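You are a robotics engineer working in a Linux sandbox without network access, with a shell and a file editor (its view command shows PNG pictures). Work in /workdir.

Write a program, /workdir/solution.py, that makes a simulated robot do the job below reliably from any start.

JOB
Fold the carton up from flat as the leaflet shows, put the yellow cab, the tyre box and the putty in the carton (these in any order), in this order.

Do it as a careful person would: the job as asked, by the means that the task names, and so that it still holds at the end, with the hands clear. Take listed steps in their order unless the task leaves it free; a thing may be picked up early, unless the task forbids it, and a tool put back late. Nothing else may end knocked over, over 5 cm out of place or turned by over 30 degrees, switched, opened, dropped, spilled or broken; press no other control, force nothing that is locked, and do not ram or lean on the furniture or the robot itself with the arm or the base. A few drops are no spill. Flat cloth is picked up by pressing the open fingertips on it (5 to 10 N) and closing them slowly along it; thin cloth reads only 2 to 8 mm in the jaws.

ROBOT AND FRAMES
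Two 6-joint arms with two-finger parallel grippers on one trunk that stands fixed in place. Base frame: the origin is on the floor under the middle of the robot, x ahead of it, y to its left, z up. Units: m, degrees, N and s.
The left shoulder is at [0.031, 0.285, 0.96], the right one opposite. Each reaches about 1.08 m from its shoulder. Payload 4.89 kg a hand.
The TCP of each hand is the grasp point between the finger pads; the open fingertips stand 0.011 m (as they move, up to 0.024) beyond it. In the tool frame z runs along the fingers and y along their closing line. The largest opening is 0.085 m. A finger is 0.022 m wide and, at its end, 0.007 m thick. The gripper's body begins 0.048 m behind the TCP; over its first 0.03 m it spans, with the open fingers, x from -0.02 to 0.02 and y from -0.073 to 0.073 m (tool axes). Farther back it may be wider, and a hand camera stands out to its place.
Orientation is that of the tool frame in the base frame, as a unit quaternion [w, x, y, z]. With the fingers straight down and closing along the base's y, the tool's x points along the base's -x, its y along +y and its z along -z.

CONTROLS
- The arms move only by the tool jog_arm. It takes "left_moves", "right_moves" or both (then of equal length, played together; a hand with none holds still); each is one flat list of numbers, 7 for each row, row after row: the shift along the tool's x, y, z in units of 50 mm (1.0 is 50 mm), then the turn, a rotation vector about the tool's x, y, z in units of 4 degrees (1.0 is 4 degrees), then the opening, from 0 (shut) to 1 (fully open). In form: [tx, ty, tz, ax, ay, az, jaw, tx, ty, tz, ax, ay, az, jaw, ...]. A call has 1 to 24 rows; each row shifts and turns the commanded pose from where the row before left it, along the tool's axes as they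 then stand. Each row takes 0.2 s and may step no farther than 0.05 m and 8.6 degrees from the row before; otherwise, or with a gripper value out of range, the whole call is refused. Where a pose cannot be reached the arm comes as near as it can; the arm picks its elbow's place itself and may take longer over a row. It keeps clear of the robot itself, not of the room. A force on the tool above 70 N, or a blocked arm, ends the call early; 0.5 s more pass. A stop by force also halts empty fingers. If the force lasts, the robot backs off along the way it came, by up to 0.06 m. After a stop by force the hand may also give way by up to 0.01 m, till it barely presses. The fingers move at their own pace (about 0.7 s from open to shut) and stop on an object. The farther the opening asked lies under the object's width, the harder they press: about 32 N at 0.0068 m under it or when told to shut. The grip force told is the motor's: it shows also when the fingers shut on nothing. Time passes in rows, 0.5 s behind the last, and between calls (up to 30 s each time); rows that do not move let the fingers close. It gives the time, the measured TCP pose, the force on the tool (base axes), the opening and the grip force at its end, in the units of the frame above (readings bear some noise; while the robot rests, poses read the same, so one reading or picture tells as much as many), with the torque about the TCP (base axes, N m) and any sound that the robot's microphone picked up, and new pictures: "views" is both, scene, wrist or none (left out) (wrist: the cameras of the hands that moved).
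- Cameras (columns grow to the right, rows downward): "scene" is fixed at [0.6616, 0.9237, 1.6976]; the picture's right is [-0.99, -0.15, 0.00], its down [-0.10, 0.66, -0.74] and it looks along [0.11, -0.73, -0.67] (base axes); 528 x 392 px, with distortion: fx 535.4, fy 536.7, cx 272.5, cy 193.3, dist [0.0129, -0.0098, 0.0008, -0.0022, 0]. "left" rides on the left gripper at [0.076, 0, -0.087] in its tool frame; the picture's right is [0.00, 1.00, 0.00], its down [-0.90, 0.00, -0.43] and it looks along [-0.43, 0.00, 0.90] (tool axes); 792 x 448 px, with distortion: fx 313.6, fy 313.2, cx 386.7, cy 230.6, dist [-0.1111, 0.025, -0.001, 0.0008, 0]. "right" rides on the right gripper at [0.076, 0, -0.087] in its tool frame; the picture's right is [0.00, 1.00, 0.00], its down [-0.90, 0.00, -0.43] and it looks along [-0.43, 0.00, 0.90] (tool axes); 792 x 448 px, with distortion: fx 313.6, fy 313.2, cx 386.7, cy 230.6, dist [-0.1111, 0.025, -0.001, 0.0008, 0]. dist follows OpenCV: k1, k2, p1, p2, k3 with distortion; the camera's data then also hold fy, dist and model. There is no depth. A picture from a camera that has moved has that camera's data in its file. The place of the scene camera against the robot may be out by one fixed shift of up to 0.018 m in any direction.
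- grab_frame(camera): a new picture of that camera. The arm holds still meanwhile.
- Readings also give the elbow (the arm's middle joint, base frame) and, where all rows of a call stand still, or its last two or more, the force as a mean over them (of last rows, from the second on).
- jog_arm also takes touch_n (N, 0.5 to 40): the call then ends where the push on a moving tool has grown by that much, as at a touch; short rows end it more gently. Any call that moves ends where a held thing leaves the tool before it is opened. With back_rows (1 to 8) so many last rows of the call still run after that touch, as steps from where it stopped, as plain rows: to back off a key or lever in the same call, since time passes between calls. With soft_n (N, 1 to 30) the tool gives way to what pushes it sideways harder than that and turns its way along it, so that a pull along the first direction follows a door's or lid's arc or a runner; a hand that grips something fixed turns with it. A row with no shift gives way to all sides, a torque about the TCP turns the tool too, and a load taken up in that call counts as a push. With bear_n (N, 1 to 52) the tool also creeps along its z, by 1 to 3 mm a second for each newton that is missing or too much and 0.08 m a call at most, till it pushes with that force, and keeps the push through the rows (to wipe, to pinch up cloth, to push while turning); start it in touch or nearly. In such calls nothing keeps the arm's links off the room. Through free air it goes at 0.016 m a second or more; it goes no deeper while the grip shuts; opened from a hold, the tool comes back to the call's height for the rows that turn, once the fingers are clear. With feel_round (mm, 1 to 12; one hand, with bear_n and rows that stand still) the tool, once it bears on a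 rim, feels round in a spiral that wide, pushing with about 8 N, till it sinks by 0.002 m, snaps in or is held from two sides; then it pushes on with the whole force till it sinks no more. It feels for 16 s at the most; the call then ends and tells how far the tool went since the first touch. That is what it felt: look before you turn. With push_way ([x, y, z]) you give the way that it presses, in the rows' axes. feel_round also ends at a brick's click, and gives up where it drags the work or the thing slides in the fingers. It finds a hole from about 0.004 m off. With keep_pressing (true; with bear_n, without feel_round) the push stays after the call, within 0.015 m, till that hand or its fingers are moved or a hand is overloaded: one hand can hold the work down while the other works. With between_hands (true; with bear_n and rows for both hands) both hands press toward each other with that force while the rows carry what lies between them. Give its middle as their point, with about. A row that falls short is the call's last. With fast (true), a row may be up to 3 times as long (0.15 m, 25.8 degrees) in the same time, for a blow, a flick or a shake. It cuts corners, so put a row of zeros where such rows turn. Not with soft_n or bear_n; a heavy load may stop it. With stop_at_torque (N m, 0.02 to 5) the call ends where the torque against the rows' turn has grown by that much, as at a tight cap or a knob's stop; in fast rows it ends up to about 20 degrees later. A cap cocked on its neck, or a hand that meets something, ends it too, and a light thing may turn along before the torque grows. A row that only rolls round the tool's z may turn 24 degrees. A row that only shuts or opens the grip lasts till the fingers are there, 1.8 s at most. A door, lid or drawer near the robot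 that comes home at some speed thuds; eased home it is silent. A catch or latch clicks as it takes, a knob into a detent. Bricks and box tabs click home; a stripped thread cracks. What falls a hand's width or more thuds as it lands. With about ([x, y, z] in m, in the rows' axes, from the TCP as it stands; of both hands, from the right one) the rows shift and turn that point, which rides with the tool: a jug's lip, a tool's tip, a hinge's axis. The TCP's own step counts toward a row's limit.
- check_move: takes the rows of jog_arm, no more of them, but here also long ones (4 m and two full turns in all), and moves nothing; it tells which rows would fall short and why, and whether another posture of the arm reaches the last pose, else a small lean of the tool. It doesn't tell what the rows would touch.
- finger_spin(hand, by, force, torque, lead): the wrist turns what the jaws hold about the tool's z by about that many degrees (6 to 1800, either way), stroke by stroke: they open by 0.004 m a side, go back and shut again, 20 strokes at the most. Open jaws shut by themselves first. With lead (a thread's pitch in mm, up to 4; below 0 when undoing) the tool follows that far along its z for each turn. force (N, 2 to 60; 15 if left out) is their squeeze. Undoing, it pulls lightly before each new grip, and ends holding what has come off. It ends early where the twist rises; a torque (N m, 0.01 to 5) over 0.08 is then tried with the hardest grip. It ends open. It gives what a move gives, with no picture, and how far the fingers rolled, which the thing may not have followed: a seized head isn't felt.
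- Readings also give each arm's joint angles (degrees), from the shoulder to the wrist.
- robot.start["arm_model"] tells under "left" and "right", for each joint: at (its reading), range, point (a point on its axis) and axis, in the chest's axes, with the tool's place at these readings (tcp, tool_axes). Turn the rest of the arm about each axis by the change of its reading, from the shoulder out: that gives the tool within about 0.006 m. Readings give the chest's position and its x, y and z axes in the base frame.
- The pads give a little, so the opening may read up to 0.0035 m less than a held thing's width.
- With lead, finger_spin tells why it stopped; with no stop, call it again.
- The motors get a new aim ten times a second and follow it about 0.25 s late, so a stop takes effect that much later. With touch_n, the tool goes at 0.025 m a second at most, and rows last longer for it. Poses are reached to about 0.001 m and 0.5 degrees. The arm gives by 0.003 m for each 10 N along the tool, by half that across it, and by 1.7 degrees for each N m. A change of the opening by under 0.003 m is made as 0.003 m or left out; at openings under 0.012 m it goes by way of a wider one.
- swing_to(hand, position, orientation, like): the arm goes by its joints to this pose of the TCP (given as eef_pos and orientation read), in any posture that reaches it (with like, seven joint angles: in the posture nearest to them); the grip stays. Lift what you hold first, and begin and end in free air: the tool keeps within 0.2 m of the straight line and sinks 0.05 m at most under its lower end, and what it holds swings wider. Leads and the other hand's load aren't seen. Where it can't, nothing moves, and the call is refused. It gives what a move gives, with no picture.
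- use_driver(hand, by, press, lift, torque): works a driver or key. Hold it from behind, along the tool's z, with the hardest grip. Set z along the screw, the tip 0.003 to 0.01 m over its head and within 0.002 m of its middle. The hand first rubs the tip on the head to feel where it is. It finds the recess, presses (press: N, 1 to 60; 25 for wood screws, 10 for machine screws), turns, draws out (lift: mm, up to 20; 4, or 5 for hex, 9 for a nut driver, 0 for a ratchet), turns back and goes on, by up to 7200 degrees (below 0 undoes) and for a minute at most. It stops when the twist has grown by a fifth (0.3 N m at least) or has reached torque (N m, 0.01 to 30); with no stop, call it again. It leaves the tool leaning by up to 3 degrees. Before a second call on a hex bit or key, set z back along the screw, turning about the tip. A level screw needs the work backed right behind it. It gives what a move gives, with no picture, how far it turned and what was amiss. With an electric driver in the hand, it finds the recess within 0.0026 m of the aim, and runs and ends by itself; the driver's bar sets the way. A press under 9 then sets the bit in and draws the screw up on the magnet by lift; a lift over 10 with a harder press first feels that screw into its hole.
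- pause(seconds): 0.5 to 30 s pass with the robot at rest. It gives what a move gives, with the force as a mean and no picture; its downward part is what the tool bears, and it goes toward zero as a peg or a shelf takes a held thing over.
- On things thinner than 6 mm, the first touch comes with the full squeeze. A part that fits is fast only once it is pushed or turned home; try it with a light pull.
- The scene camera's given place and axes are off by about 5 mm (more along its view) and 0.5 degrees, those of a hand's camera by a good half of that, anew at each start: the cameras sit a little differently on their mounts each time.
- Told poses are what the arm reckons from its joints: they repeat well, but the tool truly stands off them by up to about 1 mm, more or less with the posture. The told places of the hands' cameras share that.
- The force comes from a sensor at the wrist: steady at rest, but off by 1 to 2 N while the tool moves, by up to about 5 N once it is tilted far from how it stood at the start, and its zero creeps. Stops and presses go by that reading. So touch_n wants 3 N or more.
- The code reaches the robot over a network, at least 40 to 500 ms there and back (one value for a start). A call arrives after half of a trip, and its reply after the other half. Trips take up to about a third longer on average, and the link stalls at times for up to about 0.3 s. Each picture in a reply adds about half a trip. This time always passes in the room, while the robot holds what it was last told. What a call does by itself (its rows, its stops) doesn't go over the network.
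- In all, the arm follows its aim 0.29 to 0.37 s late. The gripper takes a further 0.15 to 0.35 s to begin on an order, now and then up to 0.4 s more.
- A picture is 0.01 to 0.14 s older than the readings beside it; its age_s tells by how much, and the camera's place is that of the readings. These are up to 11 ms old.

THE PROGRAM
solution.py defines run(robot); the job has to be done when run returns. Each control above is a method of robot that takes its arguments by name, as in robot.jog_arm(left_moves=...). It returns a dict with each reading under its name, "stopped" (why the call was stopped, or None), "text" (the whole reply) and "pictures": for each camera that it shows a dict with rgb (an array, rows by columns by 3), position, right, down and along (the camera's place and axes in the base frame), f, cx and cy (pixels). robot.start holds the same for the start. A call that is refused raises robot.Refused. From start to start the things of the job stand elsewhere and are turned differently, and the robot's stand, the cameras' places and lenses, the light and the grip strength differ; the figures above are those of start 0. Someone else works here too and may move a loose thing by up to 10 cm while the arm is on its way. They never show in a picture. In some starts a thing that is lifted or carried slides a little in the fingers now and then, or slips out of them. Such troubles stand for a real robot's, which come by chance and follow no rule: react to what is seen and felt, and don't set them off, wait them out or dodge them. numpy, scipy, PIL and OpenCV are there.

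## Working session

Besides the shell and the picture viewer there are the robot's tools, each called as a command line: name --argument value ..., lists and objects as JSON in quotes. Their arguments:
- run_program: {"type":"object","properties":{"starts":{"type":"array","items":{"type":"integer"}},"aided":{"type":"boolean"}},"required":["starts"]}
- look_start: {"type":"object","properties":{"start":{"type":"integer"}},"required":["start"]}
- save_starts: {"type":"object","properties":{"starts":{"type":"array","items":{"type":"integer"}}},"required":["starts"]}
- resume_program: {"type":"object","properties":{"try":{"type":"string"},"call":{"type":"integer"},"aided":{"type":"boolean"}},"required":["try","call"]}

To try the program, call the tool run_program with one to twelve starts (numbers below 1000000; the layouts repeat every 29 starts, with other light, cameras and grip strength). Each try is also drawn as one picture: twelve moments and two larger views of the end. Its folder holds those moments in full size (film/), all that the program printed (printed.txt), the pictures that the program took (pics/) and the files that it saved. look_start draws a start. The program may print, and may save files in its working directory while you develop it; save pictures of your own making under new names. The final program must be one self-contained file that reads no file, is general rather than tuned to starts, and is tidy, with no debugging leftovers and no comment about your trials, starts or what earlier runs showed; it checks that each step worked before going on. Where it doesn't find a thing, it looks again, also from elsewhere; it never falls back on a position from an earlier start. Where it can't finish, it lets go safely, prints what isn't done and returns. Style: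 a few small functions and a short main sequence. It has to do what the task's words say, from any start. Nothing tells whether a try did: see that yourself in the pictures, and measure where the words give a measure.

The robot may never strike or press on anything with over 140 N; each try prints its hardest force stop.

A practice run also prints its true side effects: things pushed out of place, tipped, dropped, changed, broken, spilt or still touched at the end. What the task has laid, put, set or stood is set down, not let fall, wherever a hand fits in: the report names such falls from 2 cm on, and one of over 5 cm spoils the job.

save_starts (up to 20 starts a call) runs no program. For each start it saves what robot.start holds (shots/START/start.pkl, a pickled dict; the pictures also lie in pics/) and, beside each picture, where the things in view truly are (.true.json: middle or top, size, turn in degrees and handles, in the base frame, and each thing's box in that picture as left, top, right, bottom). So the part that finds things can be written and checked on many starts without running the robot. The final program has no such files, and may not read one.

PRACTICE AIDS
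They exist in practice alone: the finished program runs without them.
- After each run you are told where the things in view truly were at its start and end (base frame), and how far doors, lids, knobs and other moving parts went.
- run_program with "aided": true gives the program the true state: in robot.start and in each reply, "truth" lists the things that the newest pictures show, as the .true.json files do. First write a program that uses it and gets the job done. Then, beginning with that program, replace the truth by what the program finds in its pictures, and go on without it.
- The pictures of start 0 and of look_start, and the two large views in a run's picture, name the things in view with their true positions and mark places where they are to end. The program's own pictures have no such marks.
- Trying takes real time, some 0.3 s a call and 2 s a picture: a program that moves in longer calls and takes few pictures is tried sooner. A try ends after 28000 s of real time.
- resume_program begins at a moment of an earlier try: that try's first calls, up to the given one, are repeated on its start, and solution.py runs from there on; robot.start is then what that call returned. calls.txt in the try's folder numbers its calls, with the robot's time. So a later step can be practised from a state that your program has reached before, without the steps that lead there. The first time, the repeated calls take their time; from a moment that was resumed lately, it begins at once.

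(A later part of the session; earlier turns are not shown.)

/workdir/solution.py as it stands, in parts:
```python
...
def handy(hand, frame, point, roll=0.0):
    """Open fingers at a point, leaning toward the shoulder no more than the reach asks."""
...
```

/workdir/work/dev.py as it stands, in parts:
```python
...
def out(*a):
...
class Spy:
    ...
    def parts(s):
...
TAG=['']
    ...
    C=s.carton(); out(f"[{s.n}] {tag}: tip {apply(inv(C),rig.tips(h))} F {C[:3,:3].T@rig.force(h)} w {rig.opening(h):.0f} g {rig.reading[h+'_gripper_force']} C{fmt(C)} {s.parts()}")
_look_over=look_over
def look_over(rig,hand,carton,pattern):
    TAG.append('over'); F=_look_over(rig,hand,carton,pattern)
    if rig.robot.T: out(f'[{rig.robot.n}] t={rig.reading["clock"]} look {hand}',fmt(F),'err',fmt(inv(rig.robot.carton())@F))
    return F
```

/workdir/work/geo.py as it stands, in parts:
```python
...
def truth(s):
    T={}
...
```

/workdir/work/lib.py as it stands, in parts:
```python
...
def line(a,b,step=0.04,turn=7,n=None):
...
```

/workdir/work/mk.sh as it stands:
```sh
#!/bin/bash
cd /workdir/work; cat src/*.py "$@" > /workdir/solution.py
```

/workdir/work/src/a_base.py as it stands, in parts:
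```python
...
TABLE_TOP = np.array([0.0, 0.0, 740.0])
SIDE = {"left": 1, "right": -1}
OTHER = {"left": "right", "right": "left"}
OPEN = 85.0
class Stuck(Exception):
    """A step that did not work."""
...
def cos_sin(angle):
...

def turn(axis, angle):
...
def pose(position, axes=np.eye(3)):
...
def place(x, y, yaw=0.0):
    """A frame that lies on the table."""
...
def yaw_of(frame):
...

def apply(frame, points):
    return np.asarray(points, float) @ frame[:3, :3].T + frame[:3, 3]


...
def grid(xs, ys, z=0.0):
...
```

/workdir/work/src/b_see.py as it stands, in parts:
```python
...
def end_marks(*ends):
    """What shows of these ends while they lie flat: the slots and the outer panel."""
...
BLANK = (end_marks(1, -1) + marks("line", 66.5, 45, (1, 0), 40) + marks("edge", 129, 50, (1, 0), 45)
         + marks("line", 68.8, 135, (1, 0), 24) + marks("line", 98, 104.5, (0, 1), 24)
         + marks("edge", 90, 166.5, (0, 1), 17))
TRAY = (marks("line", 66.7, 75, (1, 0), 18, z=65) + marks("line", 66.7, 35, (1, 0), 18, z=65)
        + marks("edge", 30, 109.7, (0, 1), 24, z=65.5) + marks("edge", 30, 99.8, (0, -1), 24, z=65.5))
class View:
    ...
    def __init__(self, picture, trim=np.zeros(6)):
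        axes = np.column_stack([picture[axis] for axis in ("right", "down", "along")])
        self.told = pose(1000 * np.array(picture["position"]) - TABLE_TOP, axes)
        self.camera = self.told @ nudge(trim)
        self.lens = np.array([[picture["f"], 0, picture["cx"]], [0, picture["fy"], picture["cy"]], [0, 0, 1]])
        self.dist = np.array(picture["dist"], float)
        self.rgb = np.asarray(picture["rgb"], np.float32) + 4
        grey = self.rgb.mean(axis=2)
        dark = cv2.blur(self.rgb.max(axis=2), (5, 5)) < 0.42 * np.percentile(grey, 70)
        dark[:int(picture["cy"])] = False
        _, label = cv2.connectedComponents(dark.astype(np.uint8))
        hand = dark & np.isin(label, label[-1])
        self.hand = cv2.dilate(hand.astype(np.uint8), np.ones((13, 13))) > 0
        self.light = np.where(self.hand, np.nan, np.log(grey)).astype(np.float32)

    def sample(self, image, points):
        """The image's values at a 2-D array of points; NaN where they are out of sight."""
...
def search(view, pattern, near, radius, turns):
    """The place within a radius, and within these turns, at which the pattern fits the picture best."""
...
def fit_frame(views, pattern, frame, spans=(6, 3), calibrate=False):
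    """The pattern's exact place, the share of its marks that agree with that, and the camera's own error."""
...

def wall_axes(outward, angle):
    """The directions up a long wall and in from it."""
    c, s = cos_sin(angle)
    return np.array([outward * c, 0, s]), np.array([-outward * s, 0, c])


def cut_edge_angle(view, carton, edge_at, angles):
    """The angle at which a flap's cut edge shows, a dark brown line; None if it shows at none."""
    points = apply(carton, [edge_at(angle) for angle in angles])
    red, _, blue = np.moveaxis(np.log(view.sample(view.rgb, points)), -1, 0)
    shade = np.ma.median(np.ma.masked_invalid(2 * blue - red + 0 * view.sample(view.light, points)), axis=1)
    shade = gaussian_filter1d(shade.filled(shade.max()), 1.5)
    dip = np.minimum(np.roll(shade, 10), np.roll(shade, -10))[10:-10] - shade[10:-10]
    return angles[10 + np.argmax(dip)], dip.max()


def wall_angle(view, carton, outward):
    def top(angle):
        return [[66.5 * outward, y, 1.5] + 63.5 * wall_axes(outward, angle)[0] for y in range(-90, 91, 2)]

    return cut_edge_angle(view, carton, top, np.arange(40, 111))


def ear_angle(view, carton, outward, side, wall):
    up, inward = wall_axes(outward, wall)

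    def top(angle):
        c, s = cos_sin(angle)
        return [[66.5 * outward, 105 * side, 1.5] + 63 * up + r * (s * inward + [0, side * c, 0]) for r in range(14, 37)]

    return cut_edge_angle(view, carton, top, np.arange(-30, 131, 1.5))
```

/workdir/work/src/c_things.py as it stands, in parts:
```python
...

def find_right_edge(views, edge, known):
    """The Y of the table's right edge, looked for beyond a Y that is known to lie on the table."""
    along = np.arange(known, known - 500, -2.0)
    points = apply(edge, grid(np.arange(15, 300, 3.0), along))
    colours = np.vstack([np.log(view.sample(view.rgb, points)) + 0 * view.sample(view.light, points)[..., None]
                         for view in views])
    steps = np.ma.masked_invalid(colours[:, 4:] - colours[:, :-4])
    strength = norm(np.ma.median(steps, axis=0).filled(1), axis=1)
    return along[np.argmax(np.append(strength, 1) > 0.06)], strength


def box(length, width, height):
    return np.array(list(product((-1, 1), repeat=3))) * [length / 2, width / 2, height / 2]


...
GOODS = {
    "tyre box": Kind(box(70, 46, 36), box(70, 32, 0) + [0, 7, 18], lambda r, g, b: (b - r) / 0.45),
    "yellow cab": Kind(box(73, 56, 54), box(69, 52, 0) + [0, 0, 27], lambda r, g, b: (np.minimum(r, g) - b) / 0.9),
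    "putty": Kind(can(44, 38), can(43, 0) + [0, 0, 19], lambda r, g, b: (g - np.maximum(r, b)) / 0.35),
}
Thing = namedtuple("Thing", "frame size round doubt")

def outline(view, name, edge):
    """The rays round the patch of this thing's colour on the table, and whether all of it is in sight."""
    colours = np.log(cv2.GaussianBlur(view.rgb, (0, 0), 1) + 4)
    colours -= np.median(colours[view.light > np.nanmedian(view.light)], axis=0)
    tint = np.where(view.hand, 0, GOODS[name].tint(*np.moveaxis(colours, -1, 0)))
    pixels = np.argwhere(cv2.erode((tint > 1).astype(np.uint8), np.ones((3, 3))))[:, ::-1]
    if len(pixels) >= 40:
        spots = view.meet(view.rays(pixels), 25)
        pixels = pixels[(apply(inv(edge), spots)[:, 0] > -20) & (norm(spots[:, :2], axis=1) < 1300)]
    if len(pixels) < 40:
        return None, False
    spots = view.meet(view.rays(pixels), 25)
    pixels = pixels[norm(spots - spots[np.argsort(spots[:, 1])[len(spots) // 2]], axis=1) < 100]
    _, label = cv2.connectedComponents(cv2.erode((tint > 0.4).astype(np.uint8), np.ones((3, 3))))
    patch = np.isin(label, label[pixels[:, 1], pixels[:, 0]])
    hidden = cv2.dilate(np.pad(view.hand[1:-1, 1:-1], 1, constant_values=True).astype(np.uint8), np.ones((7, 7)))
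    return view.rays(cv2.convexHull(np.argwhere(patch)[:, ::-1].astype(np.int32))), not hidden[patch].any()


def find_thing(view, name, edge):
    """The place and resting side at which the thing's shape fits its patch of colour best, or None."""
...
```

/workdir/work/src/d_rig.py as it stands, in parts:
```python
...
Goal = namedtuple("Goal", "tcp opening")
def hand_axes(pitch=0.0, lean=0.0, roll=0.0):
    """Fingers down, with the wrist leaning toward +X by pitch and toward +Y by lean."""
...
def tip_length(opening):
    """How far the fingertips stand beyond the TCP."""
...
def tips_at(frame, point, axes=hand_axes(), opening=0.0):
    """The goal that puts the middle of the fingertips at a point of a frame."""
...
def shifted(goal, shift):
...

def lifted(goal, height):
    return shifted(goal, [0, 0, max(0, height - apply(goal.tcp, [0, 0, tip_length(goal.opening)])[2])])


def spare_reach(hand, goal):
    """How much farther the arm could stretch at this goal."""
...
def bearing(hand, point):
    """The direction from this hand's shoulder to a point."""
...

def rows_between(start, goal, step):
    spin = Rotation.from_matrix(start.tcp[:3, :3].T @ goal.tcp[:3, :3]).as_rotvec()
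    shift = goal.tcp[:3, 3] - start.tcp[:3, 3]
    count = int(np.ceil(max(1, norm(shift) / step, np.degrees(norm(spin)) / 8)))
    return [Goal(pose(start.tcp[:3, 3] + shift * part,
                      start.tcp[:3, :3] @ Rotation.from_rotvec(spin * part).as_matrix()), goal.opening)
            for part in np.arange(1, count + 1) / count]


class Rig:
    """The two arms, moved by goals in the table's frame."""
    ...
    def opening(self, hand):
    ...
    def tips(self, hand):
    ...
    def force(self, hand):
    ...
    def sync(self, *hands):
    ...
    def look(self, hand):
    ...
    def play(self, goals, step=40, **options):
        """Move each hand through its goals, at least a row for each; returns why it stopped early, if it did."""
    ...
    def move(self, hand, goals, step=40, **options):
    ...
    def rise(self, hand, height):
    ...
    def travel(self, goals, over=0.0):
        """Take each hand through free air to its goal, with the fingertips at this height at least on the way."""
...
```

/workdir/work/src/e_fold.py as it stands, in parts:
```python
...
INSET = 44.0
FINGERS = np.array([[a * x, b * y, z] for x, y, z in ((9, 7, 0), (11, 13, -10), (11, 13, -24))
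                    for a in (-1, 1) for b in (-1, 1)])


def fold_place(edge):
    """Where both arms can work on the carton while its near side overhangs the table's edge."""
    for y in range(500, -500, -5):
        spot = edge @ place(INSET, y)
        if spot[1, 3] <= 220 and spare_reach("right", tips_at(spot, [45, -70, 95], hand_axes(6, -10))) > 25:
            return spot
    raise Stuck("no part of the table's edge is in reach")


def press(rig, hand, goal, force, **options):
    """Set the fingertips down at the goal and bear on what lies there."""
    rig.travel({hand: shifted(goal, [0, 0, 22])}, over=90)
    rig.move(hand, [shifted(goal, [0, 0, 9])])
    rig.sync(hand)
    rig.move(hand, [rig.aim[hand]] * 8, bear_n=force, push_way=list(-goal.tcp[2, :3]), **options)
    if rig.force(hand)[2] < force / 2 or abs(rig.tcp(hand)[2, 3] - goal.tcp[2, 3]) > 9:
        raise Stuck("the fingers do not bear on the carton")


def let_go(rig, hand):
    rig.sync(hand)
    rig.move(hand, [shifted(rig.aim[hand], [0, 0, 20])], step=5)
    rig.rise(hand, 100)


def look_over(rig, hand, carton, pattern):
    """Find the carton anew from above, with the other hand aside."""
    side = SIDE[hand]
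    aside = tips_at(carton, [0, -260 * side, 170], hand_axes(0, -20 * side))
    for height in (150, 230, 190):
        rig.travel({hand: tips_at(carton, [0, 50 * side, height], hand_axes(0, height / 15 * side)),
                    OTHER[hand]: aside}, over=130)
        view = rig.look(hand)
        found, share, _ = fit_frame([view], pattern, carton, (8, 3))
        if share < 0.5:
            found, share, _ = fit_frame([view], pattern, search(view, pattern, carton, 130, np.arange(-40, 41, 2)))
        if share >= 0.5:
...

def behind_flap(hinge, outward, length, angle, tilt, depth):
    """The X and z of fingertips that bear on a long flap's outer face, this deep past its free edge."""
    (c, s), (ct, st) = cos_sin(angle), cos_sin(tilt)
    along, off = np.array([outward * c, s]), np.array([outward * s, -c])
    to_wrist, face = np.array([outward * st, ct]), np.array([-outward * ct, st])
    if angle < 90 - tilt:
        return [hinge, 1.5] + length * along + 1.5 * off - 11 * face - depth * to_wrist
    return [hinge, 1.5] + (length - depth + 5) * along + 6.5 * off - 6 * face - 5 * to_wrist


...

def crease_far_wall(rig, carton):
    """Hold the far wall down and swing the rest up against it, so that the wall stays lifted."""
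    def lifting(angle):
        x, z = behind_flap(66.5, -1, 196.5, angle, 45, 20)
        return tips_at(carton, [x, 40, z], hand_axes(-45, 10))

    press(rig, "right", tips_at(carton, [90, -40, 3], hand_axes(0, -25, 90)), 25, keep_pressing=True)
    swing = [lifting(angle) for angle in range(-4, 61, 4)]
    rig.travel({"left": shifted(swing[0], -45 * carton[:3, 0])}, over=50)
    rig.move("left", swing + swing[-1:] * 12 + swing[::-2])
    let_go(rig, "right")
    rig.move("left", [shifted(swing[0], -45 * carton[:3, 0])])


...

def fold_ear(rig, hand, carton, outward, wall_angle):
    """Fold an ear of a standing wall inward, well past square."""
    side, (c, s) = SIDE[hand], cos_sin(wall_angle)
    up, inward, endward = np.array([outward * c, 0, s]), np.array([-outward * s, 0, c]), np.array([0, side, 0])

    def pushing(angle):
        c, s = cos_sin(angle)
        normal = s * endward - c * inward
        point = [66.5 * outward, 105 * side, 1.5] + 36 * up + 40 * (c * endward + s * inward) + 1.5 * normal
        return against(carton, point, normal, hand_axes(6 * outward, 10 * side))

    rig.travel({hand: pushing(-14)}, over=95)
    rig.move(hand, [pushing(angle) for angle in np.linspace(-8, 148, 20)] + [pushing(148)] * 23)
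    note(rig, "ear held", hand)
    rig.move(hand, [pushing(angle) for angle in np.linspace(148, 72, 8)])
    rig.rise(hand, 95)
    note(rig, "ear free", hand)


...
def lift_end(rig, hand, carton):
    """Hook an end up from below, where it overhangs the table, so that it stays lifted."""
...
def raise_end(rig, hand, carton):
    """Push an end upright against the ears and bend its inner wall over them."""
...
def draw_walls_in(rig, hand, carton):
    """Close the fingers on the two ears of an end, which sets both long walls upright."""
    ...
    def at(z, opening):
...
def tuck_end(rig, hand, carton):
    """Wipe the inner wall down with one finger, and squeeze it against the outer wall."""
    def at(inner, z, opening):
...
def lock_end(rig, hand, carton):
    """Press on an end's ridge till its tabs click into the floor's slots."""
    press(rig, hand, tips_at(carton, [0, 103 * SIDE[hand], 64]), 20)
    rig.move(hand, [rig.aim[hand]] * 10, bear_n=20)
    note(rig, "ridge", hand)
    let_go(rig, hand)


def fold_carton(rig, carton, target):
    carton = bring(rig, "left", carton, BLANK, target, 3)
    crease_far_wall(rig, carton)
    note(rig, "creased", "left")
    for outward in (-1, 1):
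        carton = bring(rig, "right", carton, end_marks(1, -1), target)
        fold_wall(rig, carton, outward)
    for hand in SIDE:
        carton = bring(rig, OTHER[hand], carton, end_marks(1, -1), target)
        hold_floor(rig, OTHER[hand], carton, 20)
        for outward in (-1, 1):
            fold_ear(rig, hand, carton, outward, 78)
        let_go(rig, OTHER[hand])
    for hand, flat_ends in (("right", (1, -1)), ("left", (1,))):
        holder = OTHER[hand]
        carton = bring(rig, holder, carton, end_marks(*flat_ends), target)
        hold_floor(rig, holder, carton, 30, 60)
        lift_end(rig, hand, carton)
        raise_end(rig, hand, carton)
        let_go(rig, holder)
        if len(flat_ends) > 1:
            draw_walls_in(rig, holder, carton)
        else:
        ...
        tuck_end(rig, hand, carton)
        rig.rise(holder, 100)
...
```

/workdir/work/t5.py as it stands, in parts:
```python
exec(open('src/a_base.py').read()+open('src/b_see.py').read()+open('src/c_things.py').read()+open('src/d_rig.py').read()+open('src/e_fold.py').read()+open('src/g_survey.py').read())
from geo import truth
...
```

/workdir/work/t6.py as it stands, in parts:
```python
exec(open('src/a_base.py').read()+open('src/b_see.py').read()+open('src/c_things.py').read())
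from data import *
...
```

```bash
cd /workdir/work; python - <<'EOF'
p='src/b_see.py'; s=open(p).read()
a=s.index('def wall_axes')
s=s[:a]+'''def wall_axes(outward, angle):
    """The directions up a long wall and in from it."""
    c, s = cos_sin(angle)
    return np.array([outward * c, 0, s]), np.array([-outward * s, 0, c])


def cut_edge_angle(view, carton, edge_at, angles):
    """The angle at which a flap's cut edge shows as a dark brown line, or 0 if it shows at none."""
    red, _, blue = np.moveaxis(view.sample(view.colour, apply(carton, [edge_at(angle) for angle in angles])), -1, 0)
    shade = np.ma.median(np.ma.masked_invalid(2 * blue - red), axis=1).filled(np.nan)
    shade = gaussian_filter1d(shade, 1.5)
    dip = np.nan_to_num(np.minimum(shade[:-20], shade[20:]) - shade[10:-10])
    return angles[10 + np.argmax(dip)] if dip.max() > 0.16 else 0


def wall_angle(view, carton, outward):
    def top(angle):
        return [[66.5 * outward, y, 1.5] + 63.5 * wall_axes(outward, angle)[0] for y in range(-90, 91, 2)]

    return cut_edge_angle(view, carton, top, np.arange(40, 111))


def ear_angle(view, carton, outward, side):
    up, inward = wall_axes(outward, wall_angle(view, carton, outward))

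    def top(angle):
        c, s = cos_sin(angle)
        return [[66.5 * outward, 105 * side, 1.5] + 60 * up + r * (s * inward + [0, side * c, 0]) for r in range(14, 37)]

    return cut_edge_angle(view, carton, top, np.arange(-30, 131, 1.5))
'''
s=s.replace('''        self.light = np.where(self.hand, np.nan, np.log(grey)).astype(np.float32)
''','''        self.light = np.where(self.hand, np.nan, np.log(grey)).astype(np.float32)
        self.colour = np.where(self.hand[..., None], np.nan, np.log(self.rgb)).astype(np.float32)
''')
open(p,'w').write(s)

p='src/c_things.py'; s=open(p).read()
a=s.index('def find_right_edge'); b=s.index('def box(')
s=s[:a]+'''def find_right_edge(views, edge, known):
    """The Y of the table's right edge, looked for beyond a Y that is known to lie on the table."""
    along = np.arange(known, known - 500, -2.0)
    colours = np.vstack([view.sample(view.colour, apply(edge, grid(np.arange(15, 300, 3.0), along))) for view in views])
    steps = np.ma.median(np.ma.masked_invalid(colours[:, 4:] - colours[:, :-4]), axis=0).filled(1)
    return along[np.argmax(np.append(norm(steps, axis=1), 1) > 0.1)]


'''+s[b:]
s=s.replace('''    _, label = cv2.connectedComponents(cv2.erode((tint > 0.4).astype(np.uint8), np.ones((3, 3))))
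    patch = np.isin(label, label[pixels[:, 1], pixels[:, 0]])
''','''    tinged = cv2.erode((tint > 0.4).astype(np.uint8), np.ones((3, 3)))
    _, label = cv2.connectedComponents(cv2.dilate(tinged, np.ones((11, 11))))
    patch = np.isin(label, label[pixels[:, 1], pixels[:, 0]]) & (tinged > 0)
''')
s=s.replace('Thing = namedtuple("Thing", "frame size round doubt")','Thing = namedtuple("Thing", "frame size round doubt", defaults=(False, 0.0))')
open(p,'w').write(s)

p='src/a_base.py'; s=open(p).read()
s=s.replace('''def apply(frame''','''def wrapped(angle):
    return (angle + 180) % 360 - 180


def between(start, end, count):
    """Frames on the table that lead evenly from one to another."""
    spin = wrapped(yaw_of(end) - yaw_of(start))
    return [place(*(start + part * (end - start))[:2, 3], yaw_of(start) + part * spin) for part in np.linspace(0, 1, count)]


def apply(frame''')
open(p,'w').write(s)

p='src/d_rig.py'; s=open(p).read()
s=s.replace('''def lifted(''','''def backed(goal, distance):
    return Goal(goal.tcp @ pose([0, 0, -distance]), goal.opening)


def lifted(''')
s=s.replace('''def rows_between''','''def handy(hand, point, yaw, opening=OPEN):
    """Fingertips at a point, with the wrist leaning toward the shoulder no more than the reach asks."""
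    heading = bearing(hand, point)
    for tilt in range(0, 60, 5):
        goal = tips_at(place(*point[:2], heading), [0, 0, point[2]], hand_axes(-tilt, 0, yaw - heading), opening)
        if spare_reach(hand, goal) > 20:
            break
    return goal


def rows_between''')
open(p,'w').write(s)

p='src/e_fold.py'; s=open(p).read()
a=s.index('INSET = '); b=s.index('def behind_flap')
s=s[:a]+'''FINGERS = np.array([[a * x, b * y, z] for x, y, z in ((9, 7, 0), (11, 13, -10), (11, 13, -24))
                    for a in (-1, 1) for b in (-1, 1)])


def fold_place(edge):
    """Where both arms can work on the carton while its near side overhangs the table's edge."""
    for y in range(500, -500, -5):
        spot = edge @ place(42, y)
        if spot[1, 3] <= 215 and spare_reach("right", tips_at(spot, [45, -70, 95], hand_axes(6, -10))) > 25:
            return spot
    raise Stuck("no part of the table's edge is in reach")


def press(rig, goals, force, **options):
    """Set the fingertips down at their goals and bear on what lies there."""
    rig.travel({hand: shifted(goal, [0, 0, 9]) for hand, goal in goals.items()}, over=90)
    if len(goals) == 1:
        options["push_way"] = [float(-z) for goal in goals.values() for z in goal.tcp[2, :3]]
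    rig.play({hand: [rig.aim[hand]] * 8 for hand in goals}, bear_n=force, **options)
    for hand, goal in goals.items():
        if rig.force(hand)[2] < force / 2 or abs(rig.tcp(hand)[2, 3] - goal.tcp[2, 3]) > 9:
            raise Stuck("the fingers do not bear on the carton")


def let_go(rig, *hands):
    rig.sync(*hands)
    rig.play({hand: [shifted(rig.aim[hand], [0, 0, 20])] for hand in hands}, step=5)
    rig.play({hand: [lifted(rig.aim[hand], 100)] for hand in hands})


def aside(hand, carton):
    return tips_at(carton, [0, 260 * SIDE[hand], 170], hand_axes(0, 20 * SIDE[hand]))


def look_over(rig, hand, carton, flat_ends):
    """Find the carton anew from above, with the other hand aside; returns its place and the view."""
    side, pattern = SIDE[hand], end_marks(*flat_ends) or TRAY
    for height in (150, 230, 190):
        rig.travel({hand: tips_at(carton, [0, 50 * side, height], hand_axes(0, height / 15 * side), OPEN),
                    OTHER[hand]: aside(OTHER[hand], carton)}, over=130)
        view = rig.look(hand)
        found, share, _ = fit_frame([view], pattern, carton, (8, 3))
        if share < 0.55:
            found, share, _ = fit_frame([view], pattern, search(view, pattern, carton, 130, np.arange(-40, 41, 2)))
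        if share >= 0.55:
            return found, view
    raise Stuck("the carton is not to be found")


def on_floor(hand, carton, opening):
    return tips_at(carton, [0, 35 * SIDE[hand], 3], hand_axes(0, 20 * SIDE[hand], -90 * SIDE[hand]), opening)


def slide(rig, carton, target, flat_ends):
    """Press on the carton, on both ends while they lie flat, and draw it over the table to the target."""
    goals = {"right": on_floor("right", carton, 60)}
    if len(flat_ends) == 2:
        goals = {hand: handy(hand, apply(carton, [0, 145 * side, 3]), yaw_of(carton), 0, 10 * side) for hand, side in SIDE.items()}
    else:
        rig.travel({"left": aside("left", carton)}, over=130)
    press(rig, goals, 9)
    frames = between(carton, target, 3 + int(norm((target - carton)[:2, 3]) / 12 + abs(yaw_of(inv(carton) @ target)) / 5))
    spots = {hand: apply(inv(carton), rig.tips(hand)) for hand in goals}
    rig.play({hand: [shifted(rig.aim[hand], apply(frame, spots[hand]) - rig.tips(hand)) for frame in frames]
              for hand in goals}, bear_n=9)
    let_go(rig, *goals)


def bring(rig, hand, carton, target, flat_ends, least=-4, most=11):
    """See to it that both ends of the carton stand this far beyond the target; returns its place and a view."""
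    for _ in range(6):
        carton, view = look_over(rig, hand, carton, flat_ends)
        x, y, _ = apply(inv(target) @ carton, [[0, 215, 0], [0, -215, 0]]).T
        if least < x.min() and x.max() < most and abs(y.mean()) < 12:
            return carton, view
        slide(rig, carton, target, flat_ends)
        carton = target
    raise Stuck("the carton does not slide to its place")


'''+s[b:]
a=s.index('def crease_far_wall'); b=s.index('def fold_ear')
s=s[:a]+'''def reach_under(rig, carton, goal):
    """Bring the left fingers down beside the table, and in along their own line under the near wall."""
    rig.travel({"left": backed(goal, 32)}, over=60)
    rig.move("left", [goal], step=10)


def crease_far_wall(rig, carton):
    """Hold the far wall down and swing the rest up against it, so that the wall stays lifted."""
    def lifting(angle):
        x, z = behind_flap(66.5, -1, 196.5, angle, 45, 20)
        return tips_at(carton, [x, 40, z], hand_axes(-45, 10))

    press(rig, {"right": tips_at(carton, [90, -40, 3], hand_axes(0, -25, 90))}, 25, keep_pressing=True)
    swing = [lifting(angle) for angle in np.linspace(-2, 60, 16)]
    reach_under(rig, carton, swing[0])
    rig.move("left", swing + swing[-1:] * 12 + swing[-2::-2])
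    let_go(rig, "right")
    rig.move("left", [backed(swing[0], 32)], step=10)


def fold_wall(rig, carton, outward, angle_now):
    """Fold a long wall well past upright, so that it still stands when it has sprung back."""
    def pushing(angle):
        tilt = np.interp(angle, [40, 125], [45, 8]) if outward < 0 else 8
        x, z = behind_flap(66.5 * outward, outward, 63.5, angle, tilt, np.interp(angle, [30, 70], [20, 14]))
        return tips_at(carton, [x, 50, z], hand_axes(outward * tilt, 15))

    press(rig, {"right": tips_at(carton, [-8 * outward, -45, 3], hand_axes(0, -25))}, 30, keep_pressing=True)
    swing = [pushing(angle) for angle in np.linspace(max(angle_now - 8, 24 if outward > 0 else -8), 134, 23)]
    if outward < 0:
        reach_under(rig, carton, swing[0])
    else:
        rig.travel({"left": shifted(swing[0], 15 * carton[:3, 0])}, over=95)
    rig.move("left", swing + swing[-1:] * 23)
    note(rig, "wall held", "left")
    rig.move("left", [pushing(angle) for angle in np.linspace(134, 62, 8)])
    rig.rise("left", 95)
    let_go(rig, "right")


'''+s[b:]
s=s.replace('''def fold_ear(rig, hand, carton, outward, wall_angle):''','''def fold_ear(rig, hand, carton, outward, wall):''')
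s=s.replace('''    side, (c, s) = SIDE[hand], cos_sin(wall_angle)
    up, inward, endward = np.array([outward * c, 0, s]), np.array([-outward * s, 0, c]), np.array([0, side, 0])
''','''    side, (up, inward) = SIDE[hand], wall_axes(outward, wall)
''').replace('''        normal = s * endward - c * inward
''','''        normal = [0, side * s, 0] - c * inward
''').replace("40 * (c * endward + s * inward)","40 * ([0, side * c, 0] + s * inward)")
s=s.replace('''    note(rig, "ear free", hand)
''','')
s=s.replace("press(rig, hand, tips_at(carton, [0, 103 * SIDE[hand], 64]), 20)","press(rig, {hand: tips_at(carton, [0, 103 * SIDE[hand], 64])}, 20)")
a=s.index('def fold_carton')
s=s[:a]+'''def fold_walls(rig, carton, target):
    crease_far_wall(rig, carton)
    for _ in range(6):
        carton, view = bring(rig, "right", carton, target, (1, -1))
        angles = {outward: wall_angle(view, carton, outward) for outward in (-1, 1)}
        note(rig, f"walls {angles}", "left")
        low = [outward for outward in angles if angles[outward] < 66]
        if not low:
            return carton
        fold_wall(rig, carton, low[0], angles[low[0]])
    raise Stuck("a long wall does not stay up")


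def fold_ears(rig, hand, carton, target):
    holder = OTHER[hand]
    for _ in range(4):
        carton, view = bring(rig, holder, carton, target, (1, -1))
        loose = [outward for outward in (-1, 1) if ear_angle(view, carton, outward, SIDE[hand]) < 62]
        note(rig, f"ears {[float(ear_angle(view, carton, outward, SIDE[hand])) for outward in (-1, 1)]}", hand)
        if not loose:
            return carton
        press(rig, {holder: on_floor(holder, carton, 0)}, 20, keep_pressing=True)
        for outward in loose:
            fold_ear(rig, hand, carton, outward, wall_angle(view, carton, outward) or 76)
        let_go(rig, holder)
    raise Stuck("an ear does not stay in")


def fold_end(rig, hand, carton, target, flat_ends):
    holder, clicks = OTHER[hand], rig.clicks
    carton, _ = bring(rig, holder, carton, target, flat_ends)
    press(rig, {holder: on_floor(holder, carton, 60)}, 30, keep_pressing=True)
    lift_end(rig, hand, carton)
    raise_end(rig, hand, carton)
    let_go(rig, holder)
    if len(flat_ends) == 2:
        draw_walls_in(rig, holder, carton)
    else:
        rig.travel({holder: aside(holder, carton)})
    tuck_end(rig, hand, carton)
    rig.travel({holder: aside(holder, carton)}, over=100)
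    lock_end(rig, hand, carton)
    if rig.clicks < clicks + 2:
        raise Stuck("an end's tabs do not click home")
    return carton


def fold_carton(rig, carton, target):
    carton, _ = bring(rig, "left", carton, target, (1, -1), -3, 4)
    carton = fold_walls(rig, carton, target)
    for hand in SIDE:
        carton = fold_ears(rig, hand, carton, target)
    carton = fold_end(rig, "right", carton, target, (1, -1))
    return fold_end(rig, "left", carton, target, (1,))
'''
open(p,'w').write(s)
p='src/d_rig.py'; s=open(p).read()
s=s.replace('def handy(hand, point, yaw, opening=OPEN):','def handy(hand, point, yaw, opening=OPEN, lean=0.0):')
s=s.replace('''        goal = tips_at(place(*point[:2], heading), [0, 0, point[2]], hand_axes(-tilt, 0, yaw - heading), opening)
        if spare_reach(hand, goal) > 20:''','''        axes = turn("y", -tilt) @ turn("z", yaw - heading) @ hand_axes(0, lean)
        goal = tips_at(place(*point[:2], heading), [0, 0, point[2]], axes, opening)
        if spare_reach(hand, lifted(goal, 90)) > 15:''')
open(p,'w').write(s)
EOF
cat > src/f_pack.py <<'EOF'


# ---------------------------------------------------------------- packing

Grasp = namedtuple("Grasp", "goal width free packable")
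SLOTS = {"tyre box": place(0, 15.5, 0), "yellow cab": place(0, -53.5, 90), "putty": place(0, 69, 90)}


class Bench:
    """What is known of the table and of what lies on it."""

    def __init__(self, views, blank):
        self.edge, self.carton, self.things = find_edge(views, blank), blank, {}
        self.fold_place = fold_place(self.edge)
        spots = [self.fold_place @ place(45, y) for y in range(0, -400, -10)]
        self.pack_place = next(spot for spot in spots if spare_reach("right", tips_at(spot, [0, 69, 120])) > 25)
        self.folded, self.right_edge = False, 0.0

    def notice(self, view, sought=None):
        for name in GOODS:
            new, old = find_thing(view, name, self.edge), self.things.get(name)
            if new and (name == sought or not old or new.doubt < old.doubt or (new.doubt < 4 and apart(new, old) > 25)):
                self.things[name] = new
            elif name == sought:
                self.things.pop(name, None)

    def obstacles(self, name):
        walls = [Thing(self.carton @ place(x, y), np.array([length, width, 66]))
                 for x, y, length, width in ((66.5, 0, 3, 219), (-66.5, 0, 3, 219), (0, 105, 136, 10), (0, -105, 136, 10))]
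        return [thing for other, thing in self.things.items() if other != name] + walls * self.folded

    def work_zone(self):
        """The ground that the carton and the hands need."""
        if self.folded:
            return [Thing(self.carton, np.array([220, 300, 60]))]
        frames = between(self.carton, self.fold_place, 12)
        return ([Thing(frame, np.array(size)) for frame in frames for size in ([260, 332, 60], [134, 477, 60])]
                + [Thing(self.fold_place @ place(0, -240), np.array([80, 80, 60])),
                   Thing(self.pack_place, np.array([150, 235, 60]))])


def apart(one, other):
    return norm((one.frame - other.frame)[:2, 3])


def gap(points, things):
    """The least distance from these points to any of these things."""
    least = np.inf
    for thing in things:
        local = np.abs(apply(inv(thing.frame), points) - [0, 0, thing.size[2] / 2])
        if thing.round:
            local[:, :2] = norm(local[:, :2], axis=1)[:, None] * [1, 0]
        least = min(least, norm(np.maximum(local - thing.size / 2, 0), axis=1).min())
    return least


def footprint(thing):
    ticks = np.linspace(-0.5, 0.5, 5)
    return apply(thing.frame, grid(ticks * thing.size[0], ticks * thing.size[1], 10.0).reshape(-1, 3))


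def hand_fits(goal, obstacles):
    """Whether the hand and its camera keep clear of the table and of these things."""
    half, points = goal.opening / 2, []
    for back in range(0, 130, 6):
        x = np.interp(back, [34, 45, 75, 82], [11, 20, 20, 38])
        y = np.interp(back, [0, 12, 28, 46, 80], [half + 7, half + 12, half + 16, half + 33, 73])
        points += product(np.linspace(-x, x, 5), np.linspace(-y, y, 25), [tip_length(goal.opening) - back])
    points = apply(goal.tcp, points + list(product((55, 75, 96), (-25, 0, 25), (-78, -110))))
    return points[:, 2].min() > 4 and gap(points, obstacles) > 3


def best_grasp(bench, name):
    """The right hand's best way to take a thing: free of its neighbours, near upright, across its narrow side."""
    thing, options = bench.things[name], []
    depth = max(thing.size[2] - 26, 13 if name == "tyre box" else 17)
    for yaw in range(0, 360, 15 if thing.round else 90):
        frame, wide = thing.frame @ place(0, 0, yaw), yaw % 180 == 90 and not thing.round
        width, roll = thing.size[int(not wide)], abs(wrapped(yaw_of(frame) - bearing("right", frame[:3, 3])))
        goals = {tilt: tips_at(frame, [0, 0, depth], hand_axes(-tilt), width) for tilt in range(0, 58, 3)}
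        tilts = [tilt for tilt, goal in goals.items() if min(spare_reach("right", backed(goal, d)) for d in (0, 130)) > 8]
        for tilt, room in product(tilts[:1] if roll < 100 else (), (20, 10)):
            goal = Goal(goals[tilt].tcp, min(OPEN, width + room))
            free = hand_fits(goal, bench.obstacles(name))
            cost = 1000 * (not free) + 2 * tilt + 40 * wide - room + roll / 10
            options.append((cost, Grasp(goal, width, free, free and not wide and tilt <= 12)))
    if not options:
        raise Stuck(f"the {name} is out of reach")
    return min(options, key=lambda option: option[0])[1]


def look_round(rig, bench, names):
    """Look over the table, from more places while one of these things is missing; returns the views."""
    views = []
    for x, y in ((860, -200), (700, -200), (620, -30), (800, 0), (620, -380), (800, -380)):
        rig.travel({"right": handy("right", [x, y, 300], 0)}, over=200)
        views.append(rig.look("right"))
        bench.notice(views[-1])
        if len(views) > 1 and all(name in bench.things for name in names):
            return views
    raise Stuck("not in sight: " + ", ".join(name for name in names if name not in bench.things))


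def locate(rig, bench, name):
    """Look at a thing along the fingers' way to it till two looks agree; returns the grasp."""
    before = None
    for back in (130, 95, 120, 85, 130, 100, 115):
        if name not in bench.things:
            look_round(rig, bench, [name])
        rig.travel({"right": lifted(backed(best_grasp(bench, name).goal._replace(opening=OPEN), back), 90)}, over=100)
        bench.notice(rig.look("right"), name)
        thing = bench.things.get(name)
        seen(rig, name, thing)
        if thing and before and apart(thing, before) < 5 and np.all(thing.size == before.size):
            return best_grasp(bench, name)
        before = thing
    raise Stuck(f"the {name} is not to be made out")


def take(rig, grasp):
    """Close the fingers gently on a thing, and lift it."""
    rig.move("right", [backed(grasp.goal, 55)] * 3, step=20)
    rig.move("right", [grasp.goal], step=4, touch_n=6)
    for squeeze in (3, 6):
        rig.move("right", [grasp.goal._replace(opening=grasp.width - squeeze)] * 3)
        note(rig, "grip", "right")
        if rig.reading["right_gripper_force"] > 12:
            rig.carrying = True
            return rig.move("right", [backed(rig.aim["right"], 40)], step=15)
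    raise Stuck("the fingers close on nothing")


def lower(rig, goal):
    """Lower what the hand holds till it touches; whether that was down at the goal."""
    goal = goal._replace(opening=rig.aim["right"].opening)
    rig.travel({"right": shifted(goal, [0, 0, 80])}, over=apply(goal.tcp, [0, 0, tip_length(goal.opening)])[2] + 80)
    note(rig, "above", "right")
    rows = [shifted(goal, [0, 0, z]) for z in [*range(75, 15, -5), *np.arange(15, -6, -1.5)]]
    stopped = rig.play({"right": rows}, touch_n=4)
    note(rig, "down", "right")
    if rig.reading["right_gripper_force"] < 5:
        raise Stuck("the thing has slipped from the fingers")
    return rig.tcp("right")[2, 3] - goal.tcp[2, 3] < 22


def release(rig):
    rig.carrying = False
    rig.move("right", [rig.aim["right"]._replace(opening=min(OPEN, rig.opening("right") + 9))] * 3)
    rig.move("right", [shifted(rig.aim["right"], [0, 0, 40])], step=12)
    rig.rise("right", 100)


def carry(rig, bench, name, grasp, frames):
    """Take a thing to the first of these frames at which it goes down; whether it got there."""
    thing = bench.things[name]
    held = inv(grip_frame(grasp)) @ grasp.goal.tcp
    try:
        take(rig, grasp)
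        for frame in frames:
            if lower(rig, Goal(frame @ held, 0)):
                release(rig)
                bench.things[name] = thing._replace(frame=frame @ inv(grip_frame(grasp)) @ thing.frame)
                return True
        lower(rig, grasp.goal)
    except Stuck as trouble:
        note(rig, f"TROUBLE {trouble}", "right")
        bench.things[name] = thing._replace(frame=place(*rig.tips("right")[:2], yaw_of(thing.frame)))
    release(rig)
    return False


def grip_frame(grasp):
    """The frame on the table under a grasp, with its Y along the fingers' closing line."""
    tcp = grasp.goal.tcp
    return place(*apply(tcp, [0, 0, tip_length(grasp.width)])[:2], np.degrees(np.arctan2(-tcp[0, 1], tcp[1, 1])))


def free_place(bench, name, grasp):
    """A frame near the arm, out of the work zone and away from the other things, to set a thing down at."""
    thing, obstacles, zone = bench.things[name], bench.obstacles(name), bench.work_zone()
    to_grip, options = inv(grip_frame(grasp)), []
    for x, y in product(range(60, 261, 20), np.arange(bench.right_edge + 60, 0, 20)):
        spot = apply(bench.edge, [x, y, 0])
        frame = place(*spot[:2], bearing("right", spot))
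        ground = footprint(thing._replace(frame=frame @ to_grip @ thing.frame))
        if spare_reach("right", tips_at(frame, [0, 0, 130])) > 20 and gap(ground, zone) > 15:
            cost = norm((frame - thing.frame)[:2, 3]) / 10 - min(gap(ground, obstacles), 70)
            options.append((cost, frame))
    for _, frame in sorted(options, key=lambda option: option[0]):
        if hand_fits(Goal(frame @ to_grip @ grasp.goal.tcp, grasp.goal.opening), obstacles):
            return frame
    raise Stuck(f"there is no room to set the {name} down")


def move_aside(rig, bench, name, grasp):
    """Set a thing down at a free place or, where the fingers have no room to take it, its nearest neighbour."""
    if not grasp.free:
        thing = bench.things[name]
        name = min(set(bench.things) - {name}, key=lambda other: apart(bench.things[other], thing))
        grasp = locate(rig, bench, name)
    if not grasp.free:
        raise Stuck(f"there is no room for the fingers round the {name}")
    carry(rig, bench, name, grasp, [free_place(bench, name, grasp)])


def clear_the_way(rig, bench):
    """Move what lies in the work zone, or too far off to be packed from there."""
    for name in sorted(GOODS, key=lambda name: norm(bench.things[name].frame[:2, 3])):
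        for _ in range(5):
            grasp = locate(rig, bench, name)
            if gap(footprint(bench.things[name]), bench.work_zone()) > 8 and -grasp.goal.tcp[2, 2] > cos_sin(13)[0]:
                break
            move_aside(rig, bench, name, grasp)
        else:
            raise Stuck(f"the {name} cannot be moved out of the way")


def lies_inside(bench, name, view):
    thing = find_thing(view, name, bench.edge)
    return bool(thing) and bool(np.all(np.abs((inv(bench.carton) @ thing.frame)[:2, 3]) < [55, 88]))


def pack(rig, bench, name):
    for _ in range(6):
        grasp = locate(rig, bench, name)
        if not grasp.packable:
            move_aside(rig, bench, name, grasp)
            continue
        frames = [pose([0, 0, 3]) @ bench.carton @ place(0, y) @ SLOTS[name] for y in (0, 7, -7)]
        arrived = carry(rig, bench, name, grasp, frames)
        bench.carton, view = look_over(rig, "right", bench.carton, ())
        if arrived and lies_inside(bench, name, view):
            return
    raise Stuck(f"the {name} does not go into the carton")
EOF
cat > src/g_survey.py <<'EOF'


# ---------------------------------------------------------------- the job

def find_blank(rig):
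    for x, y in ((700, 250), (800, 150), (700, 50)):
        rig.travel({"left": handy("left", [x, y, 300], 0)})
        view = rig.look("left")
        blank, share, _ = fit_frame([view], BLANK, search(view, BLANK, place(800, 150), 300, np.arange(-90, 90, 2)))
        if share > 0.4:
            return blank
    raise Stuck("the flat carton is not in sight")


def calibrate(rig, hand, blank):
    """Learn how a hand's camera really sits, from three looks at the flat carton; returns its place and the views."""
    views, point = [], blank[:3, 3] + [0, -60 * (hand == "right"), 210]
    for roll in (-70, 0, 70):
        rig.travel({hand: handy(hand, point, bearing(hand, point) + roll)}, over=210)
        views.append(rig.look(hand))
    blank = search(views[1], BLANK, blank, 130, np.arange(-40, 41, 2))
    blank, share, rig.trim[hand] = fit_frame(views, BLANK, blank, (12, 6, 3), calibrate=True)
    if share < 0.4:
        raise Stuck("the flat carton is not to be made out")
    return blank, views


def survey(rig):
    """Find the carton, the table's edges and the goods."""
    rig.travel({"right": handy("right", [650, -300, 300], 0)})
    blank, left_views = calibrate(rig, "left", find_blank(rig))
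    rig.travel({"left": handy("left", [620, 440, 300], 0)})
    blank, right_views = calibrate(rig, "right", blank)
    bench = Bench(left_views + right_views, blank)
    views = look_round(rig, bench, GOODS)
    known = min((inv(bench.edge) @ thing.frame)[1, 3] for thing in bench.things.values())
    bench.right_edge = find_right_edge(views, bench.edge, known)
    return bench
EOF
python - <<'EOF'
s=open('/workdir/work/dev.py').read()
s=s[:s.index('_look_over=look_over')]+'''_look_over=look_over
def look_over(rig,hand,carton,pattern):
    TAG.append('over'); F,v=_look_over(rig,hand,carton,pattern); TAG.append('')
    if rig.robot.T: out(f'[{rig.robot.n}] t={rig.reading["clock"]} look {hand}',fmt(F),'err',fmt(inv(rig.robot.carton())@F))
    return F,v
def tplace(t): return place(t['centre'][0]*1000,t['centre'][1]*1000,t['yaw'])
def seen(rig,name,th):
    t=rig.robot.T.get(name); o=f'[{rig.robot.n}] t={rig.reading["clock"]} seen {name} '
    if th: o+=f'{fmt(th.frame)} h{th.size[2]:.0f} d{th.doubt:.1f}'
    if th and t: d=inv(tplace(t))@th.frame; o+=f" err {d[:2,3]} {0 if th.round else (yaw_of(d)+90)%180-90:.0f} tilt {t['tilt']}"
    out(o)
def note(rig,tag,h):
    s=rig.robot
    if 'carton' not in s.T: return out(f"[{s.n}] {tag}: tip {rig.tips(h)} F {rig.force(h)} w {rig.opening(h):.1f} g {rig.reading[h+'_gripper_force']}")
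    C=s.carton(); o=f"[{s.n}] {tag}: tip {apply(inv(C),rig.tips(h))} F {C[:3,:3].T@rig.force(h)} w {rig.opening(h):.1f} g {rig.reading[h+'_gripper_force']} "
    if tag.split()[0] in('grip','above','down','TROUBLE'):
        for n in GOODS:
            t=s.T.get(n)
            if t and norm(np.array(t['centre'])*1000-TABLE_TOP-rig.tips(h))<60: o+=f"{n} in hand {apply(inv(rig.tcp(h)),np.array(t['centre'])*1000-TABLE_TOP)} tilt {t['tilt']} "
    else: o+=f'C{fmt(C)} {s.parts()}'
    out(o)
'''
open('/workdir/work/dev.py','w').write(s)
EOF
cat > e1.py <<'EOF'
def run(robot):
    spy=Spy(robot); rig=Rig(spy)
    try:
        TAG.append('calib'); bench=survey(rig); TAG.append('')
        out('edge',fmt(bench.edge),'right',bench.right_edge+bench.edge[1,3],'fold',fmt(bench.fold_place),'pack',fmt(bench.pack_place),rig.trim)
        for n in GOODS: seen(rig,n,bench.things[n])
        clear_the_way(rig,bench)
        bench.carton=fold_carton(rig,bench.carton,bench.fold_place); bench.folded=True
        bench.carton,_=bring(rig,'right',bench.carton,bench.pack_place,(),-25,25)
        for n in GOODS: pack(rig,bench,n)
        note(rig,'end','left')
        for n in GOODS:
            if n in spy.T: out(n,fmt(inv(spy.carton())@tplace(spy.T[n])),spy.T[n]['centre'][2],spy.T[n]['tilt'])
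    except Stuck as e:
        out('STUCK',e); import traceback; out(' < '.join(f'{f.name}:{f.lineno}' for f in traceback.extract_tb(e.__traceback__)))
        TAG.append('stuck'); rig.look('left'); rig.look('right'); note(rig,'stuck','left'); note(rig,'stuck','right')
EOF
./mk.sh dev.py e1.py; cat > t7.py <<'EOF'
import glob
exec(''.join(open(f).read() for f in sorted(glob.glob('src/*.py'))))
from geo import truth
import time
def fmt(F): return f'({F[0,3]:.0f},{F[1,3]:.0f},{yaw_of(F):.0f})'
EX={s:600 for s in range(29)}; EX.update({s:650 for s in (4,11,15,16,18,21,22,24,25)}); EX.update({s:700 for s in (10,23)}); EX[6]=610
for s in range(29):
    T=truth(s); c=T['carton']; C=place(c['centre'][0]*1000,c['centre'][1]*1000,c['yaw']%180-90)
    e=place(EX[s],C[1,3],0) if s!=28 else place(*C[:2,3],-45)@place(-190,0)
    find_edge=lambda v,b:e
    B=Bench([],C); B.things={n:Thing(place(T[n]['centre'][0]*1000,T[n]['centre'][1]*1000,T[n]['yaw']),np.ptp(GOODS[n].shape,axis=0),n=='putty') for n in GOODS}
    B.right_edge=min((inv(e)@t.frame)[1,3] for t in B.things.values())-130
    o=f'{s} fold {fmt(B.fold_place)} pack {fmt(B.pack_place)}'; t0=time.time()
    for n in sorted(GOODS,key=lambda n:norm(B.things[n].frame[:2,3])):
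        g=best_grasp(B,n); tilt=np.degrees(np.arccos(-g.goal.tcp[2,2])); gp=gap(footprint(B.things[n]),B.work_zone())
        if gp<=8 or tilt>13 or not g.packable:
            o+=f' | {n[:3]} gap {gp:.0f} tilt {tilt:.0f} w {g.width:.0f}/{g.goal.opening:.0f} free {g.free}'
            try:
                F=free_place(B,n,g); th=B.things[n]; B.things[n]=th._replace(frame=F@inv(grip_frame(g))@th.frame); o+=f' -> {fmt(F)} {gap(footprint(B.things[n]),B.obstacles(n)):.0f}'
            except Stuck as x: o+=' NOROOM'
    B.folded=True; B.carton=B.pack_place
    for n in GOODS:
        g=best_grasp(B,n)
        if not g.packable: o+=f' || {n} unpackable'
        G=Goal(pose([0,0,3])@B.carton@SLOTS[n]@inv(grip_frame(g))@g.goal.tcp,g.width+9); B.things[n]=B.things[n]._replace(frame=B.carton@SLOTS[n])
        if not hand_fits(G,B.obstacles(n)): o+=f' || {n} tight'
    print(o,round(time.time()-t0,1))
EOF
python t7.py
```

```text
0 fold (642,212,0) pack (687,132,0) | yel gap 134 tilt 3 w 73/85 free True -> (660,-317,10) 68 0.5
1 fold (642,212,0) pack (687,132,0) 0.3
2 fold (642,211,0) pack (687,131,0) | put gap 60 tilt 18 w 44/64 free True -> (860,-235,13) 54 0.4
3 fold (642,212,0) pack (687,132,0) 0.3
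4 fold (692,215,0) pack (737,75,0) 0.3
5 fold (642,211,0) pack (687,131,0) 0.3
6 fold (652,211,0) pack (697,121,0) 0.3
7 fold (642,211,0) pack (687,131,0) 0.3
8 fold (642,215,0) pack (687,125,0) | tyr gap 3 tilt 0 w 46/66 free True -> (720,-104,26) 88 0.5
9 fold (642,215,0) pack (687,125,0) 0.3
10 fold (742,162,0) pack (787,12,0) | tyr gap 6 tilt 0 w 46/66 free True -> (900,-137,19) 92 | yel gap 34 tilt 45 w 73/85 free True -> (760,-177,19) 82 0.5
11 fold (692,214,0) pack (737,74,0) 0.3
12 fold (642,215,0) pack (687,125,0) 0.3
13 fold (642,214,0) pack (687,124,0) | yel gap 0 tilt 0 w 56/76 free True -> (680,-118,26) 83 | put gap 271 tilt 18 w 44/64 free True -> (860,-298,9) 85 0.5
14 fold (642,211,0) pack (687,131,0) | put gap 0 tilt 0 w 44/64 free True -> (720,-94,26) 133 | yel gap 51 tilt 30 w 56/76 free True -> (860,-54,25) 86 0.6
15 fold (692,213,0) pack (737,73,0) 0.3
16 fold (692,211,0) pack (737,71,0) 0.3
17 fold (642,215,0) pack (687,125,0) 0.3
18 fold (692,211,0) pack (737,71,0) 0.2
19 fold (642,214,0) pack (687,124,0) 0.3
20 fold (642,213,0) pack (687,133,0) 0.3
21 fold (692,213,0) pack (737,73,0) | put gap 167 tilt 27 w 44/64 free True -> (730,-258,14) 72 0.4
22 fold (692,213,0) pack (737,73,0) | put gap 0 tilt 0 w 44/64 free True -> (750,-107,24) 141 | yel gap 44 tilt 18 w 56/76 free True -> (870,-67,24) 68 | tyr gap 174 tilt 27 w 46/66 free True -> (910,-187,15) 70 0.6
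23 fold (742,164,0) pack (787,4,0) | tyr gap 85 tilt 27 w 46/66 free True -> (940,-357,4) 34 0.4
24 fold (692,214,0) pack (737,74,0) | put gap 0 tilt 0 w 44/64 free True -> (870,-60,24) 99 0.4
25 fold (692,214,0) pack (737,74,0) | put gap 0 tilt 0 w 44/64 free True -> (830,-285,10) 71 0.4
26 fold (642,213,0) pack (687,133,0) 0.3
27 fold (642,214,0) pack (687,124,0) | yel gap 119 tilt 18 w 56/76 free True -> (800,-289,10) 71 0.4
28 fold (632,214,-45) pack (636,154,-45) | yel gap 0 tilt 0 w 56/76 free True -> (548,-65,36) 76 | put gap 0 tilt 0 w 44/64 free True -> (661,-65,31) 36 0.5/workdir/work/t7.py:15: RuntimeWarning: invalid value encountered in arccos
  g=best_grasp(B,n); tilt=np.degrees(np.arccos(-g.goal.tcp[2,2])); gp=gap(footprint(B.things[n]),B.work_zone())
```

```bash
cd /workdir/work; python - <<'EOF'
p='src/f_pack.py'; s=open(p).read()
s=s.replace("if gap(footprint(bench.things[name]), bench.work_zone()) > 8 and -grasp.goal.tcp[2, 2] > cos_sin(13)[0]:","if grasp.packable and gap(footprint(bench.things[name]), bench.work_zone()) > 8:")
open(p,'w').write(s)
EOF
./mk.sh dev.py e1.py
```

```text
(no output)
```

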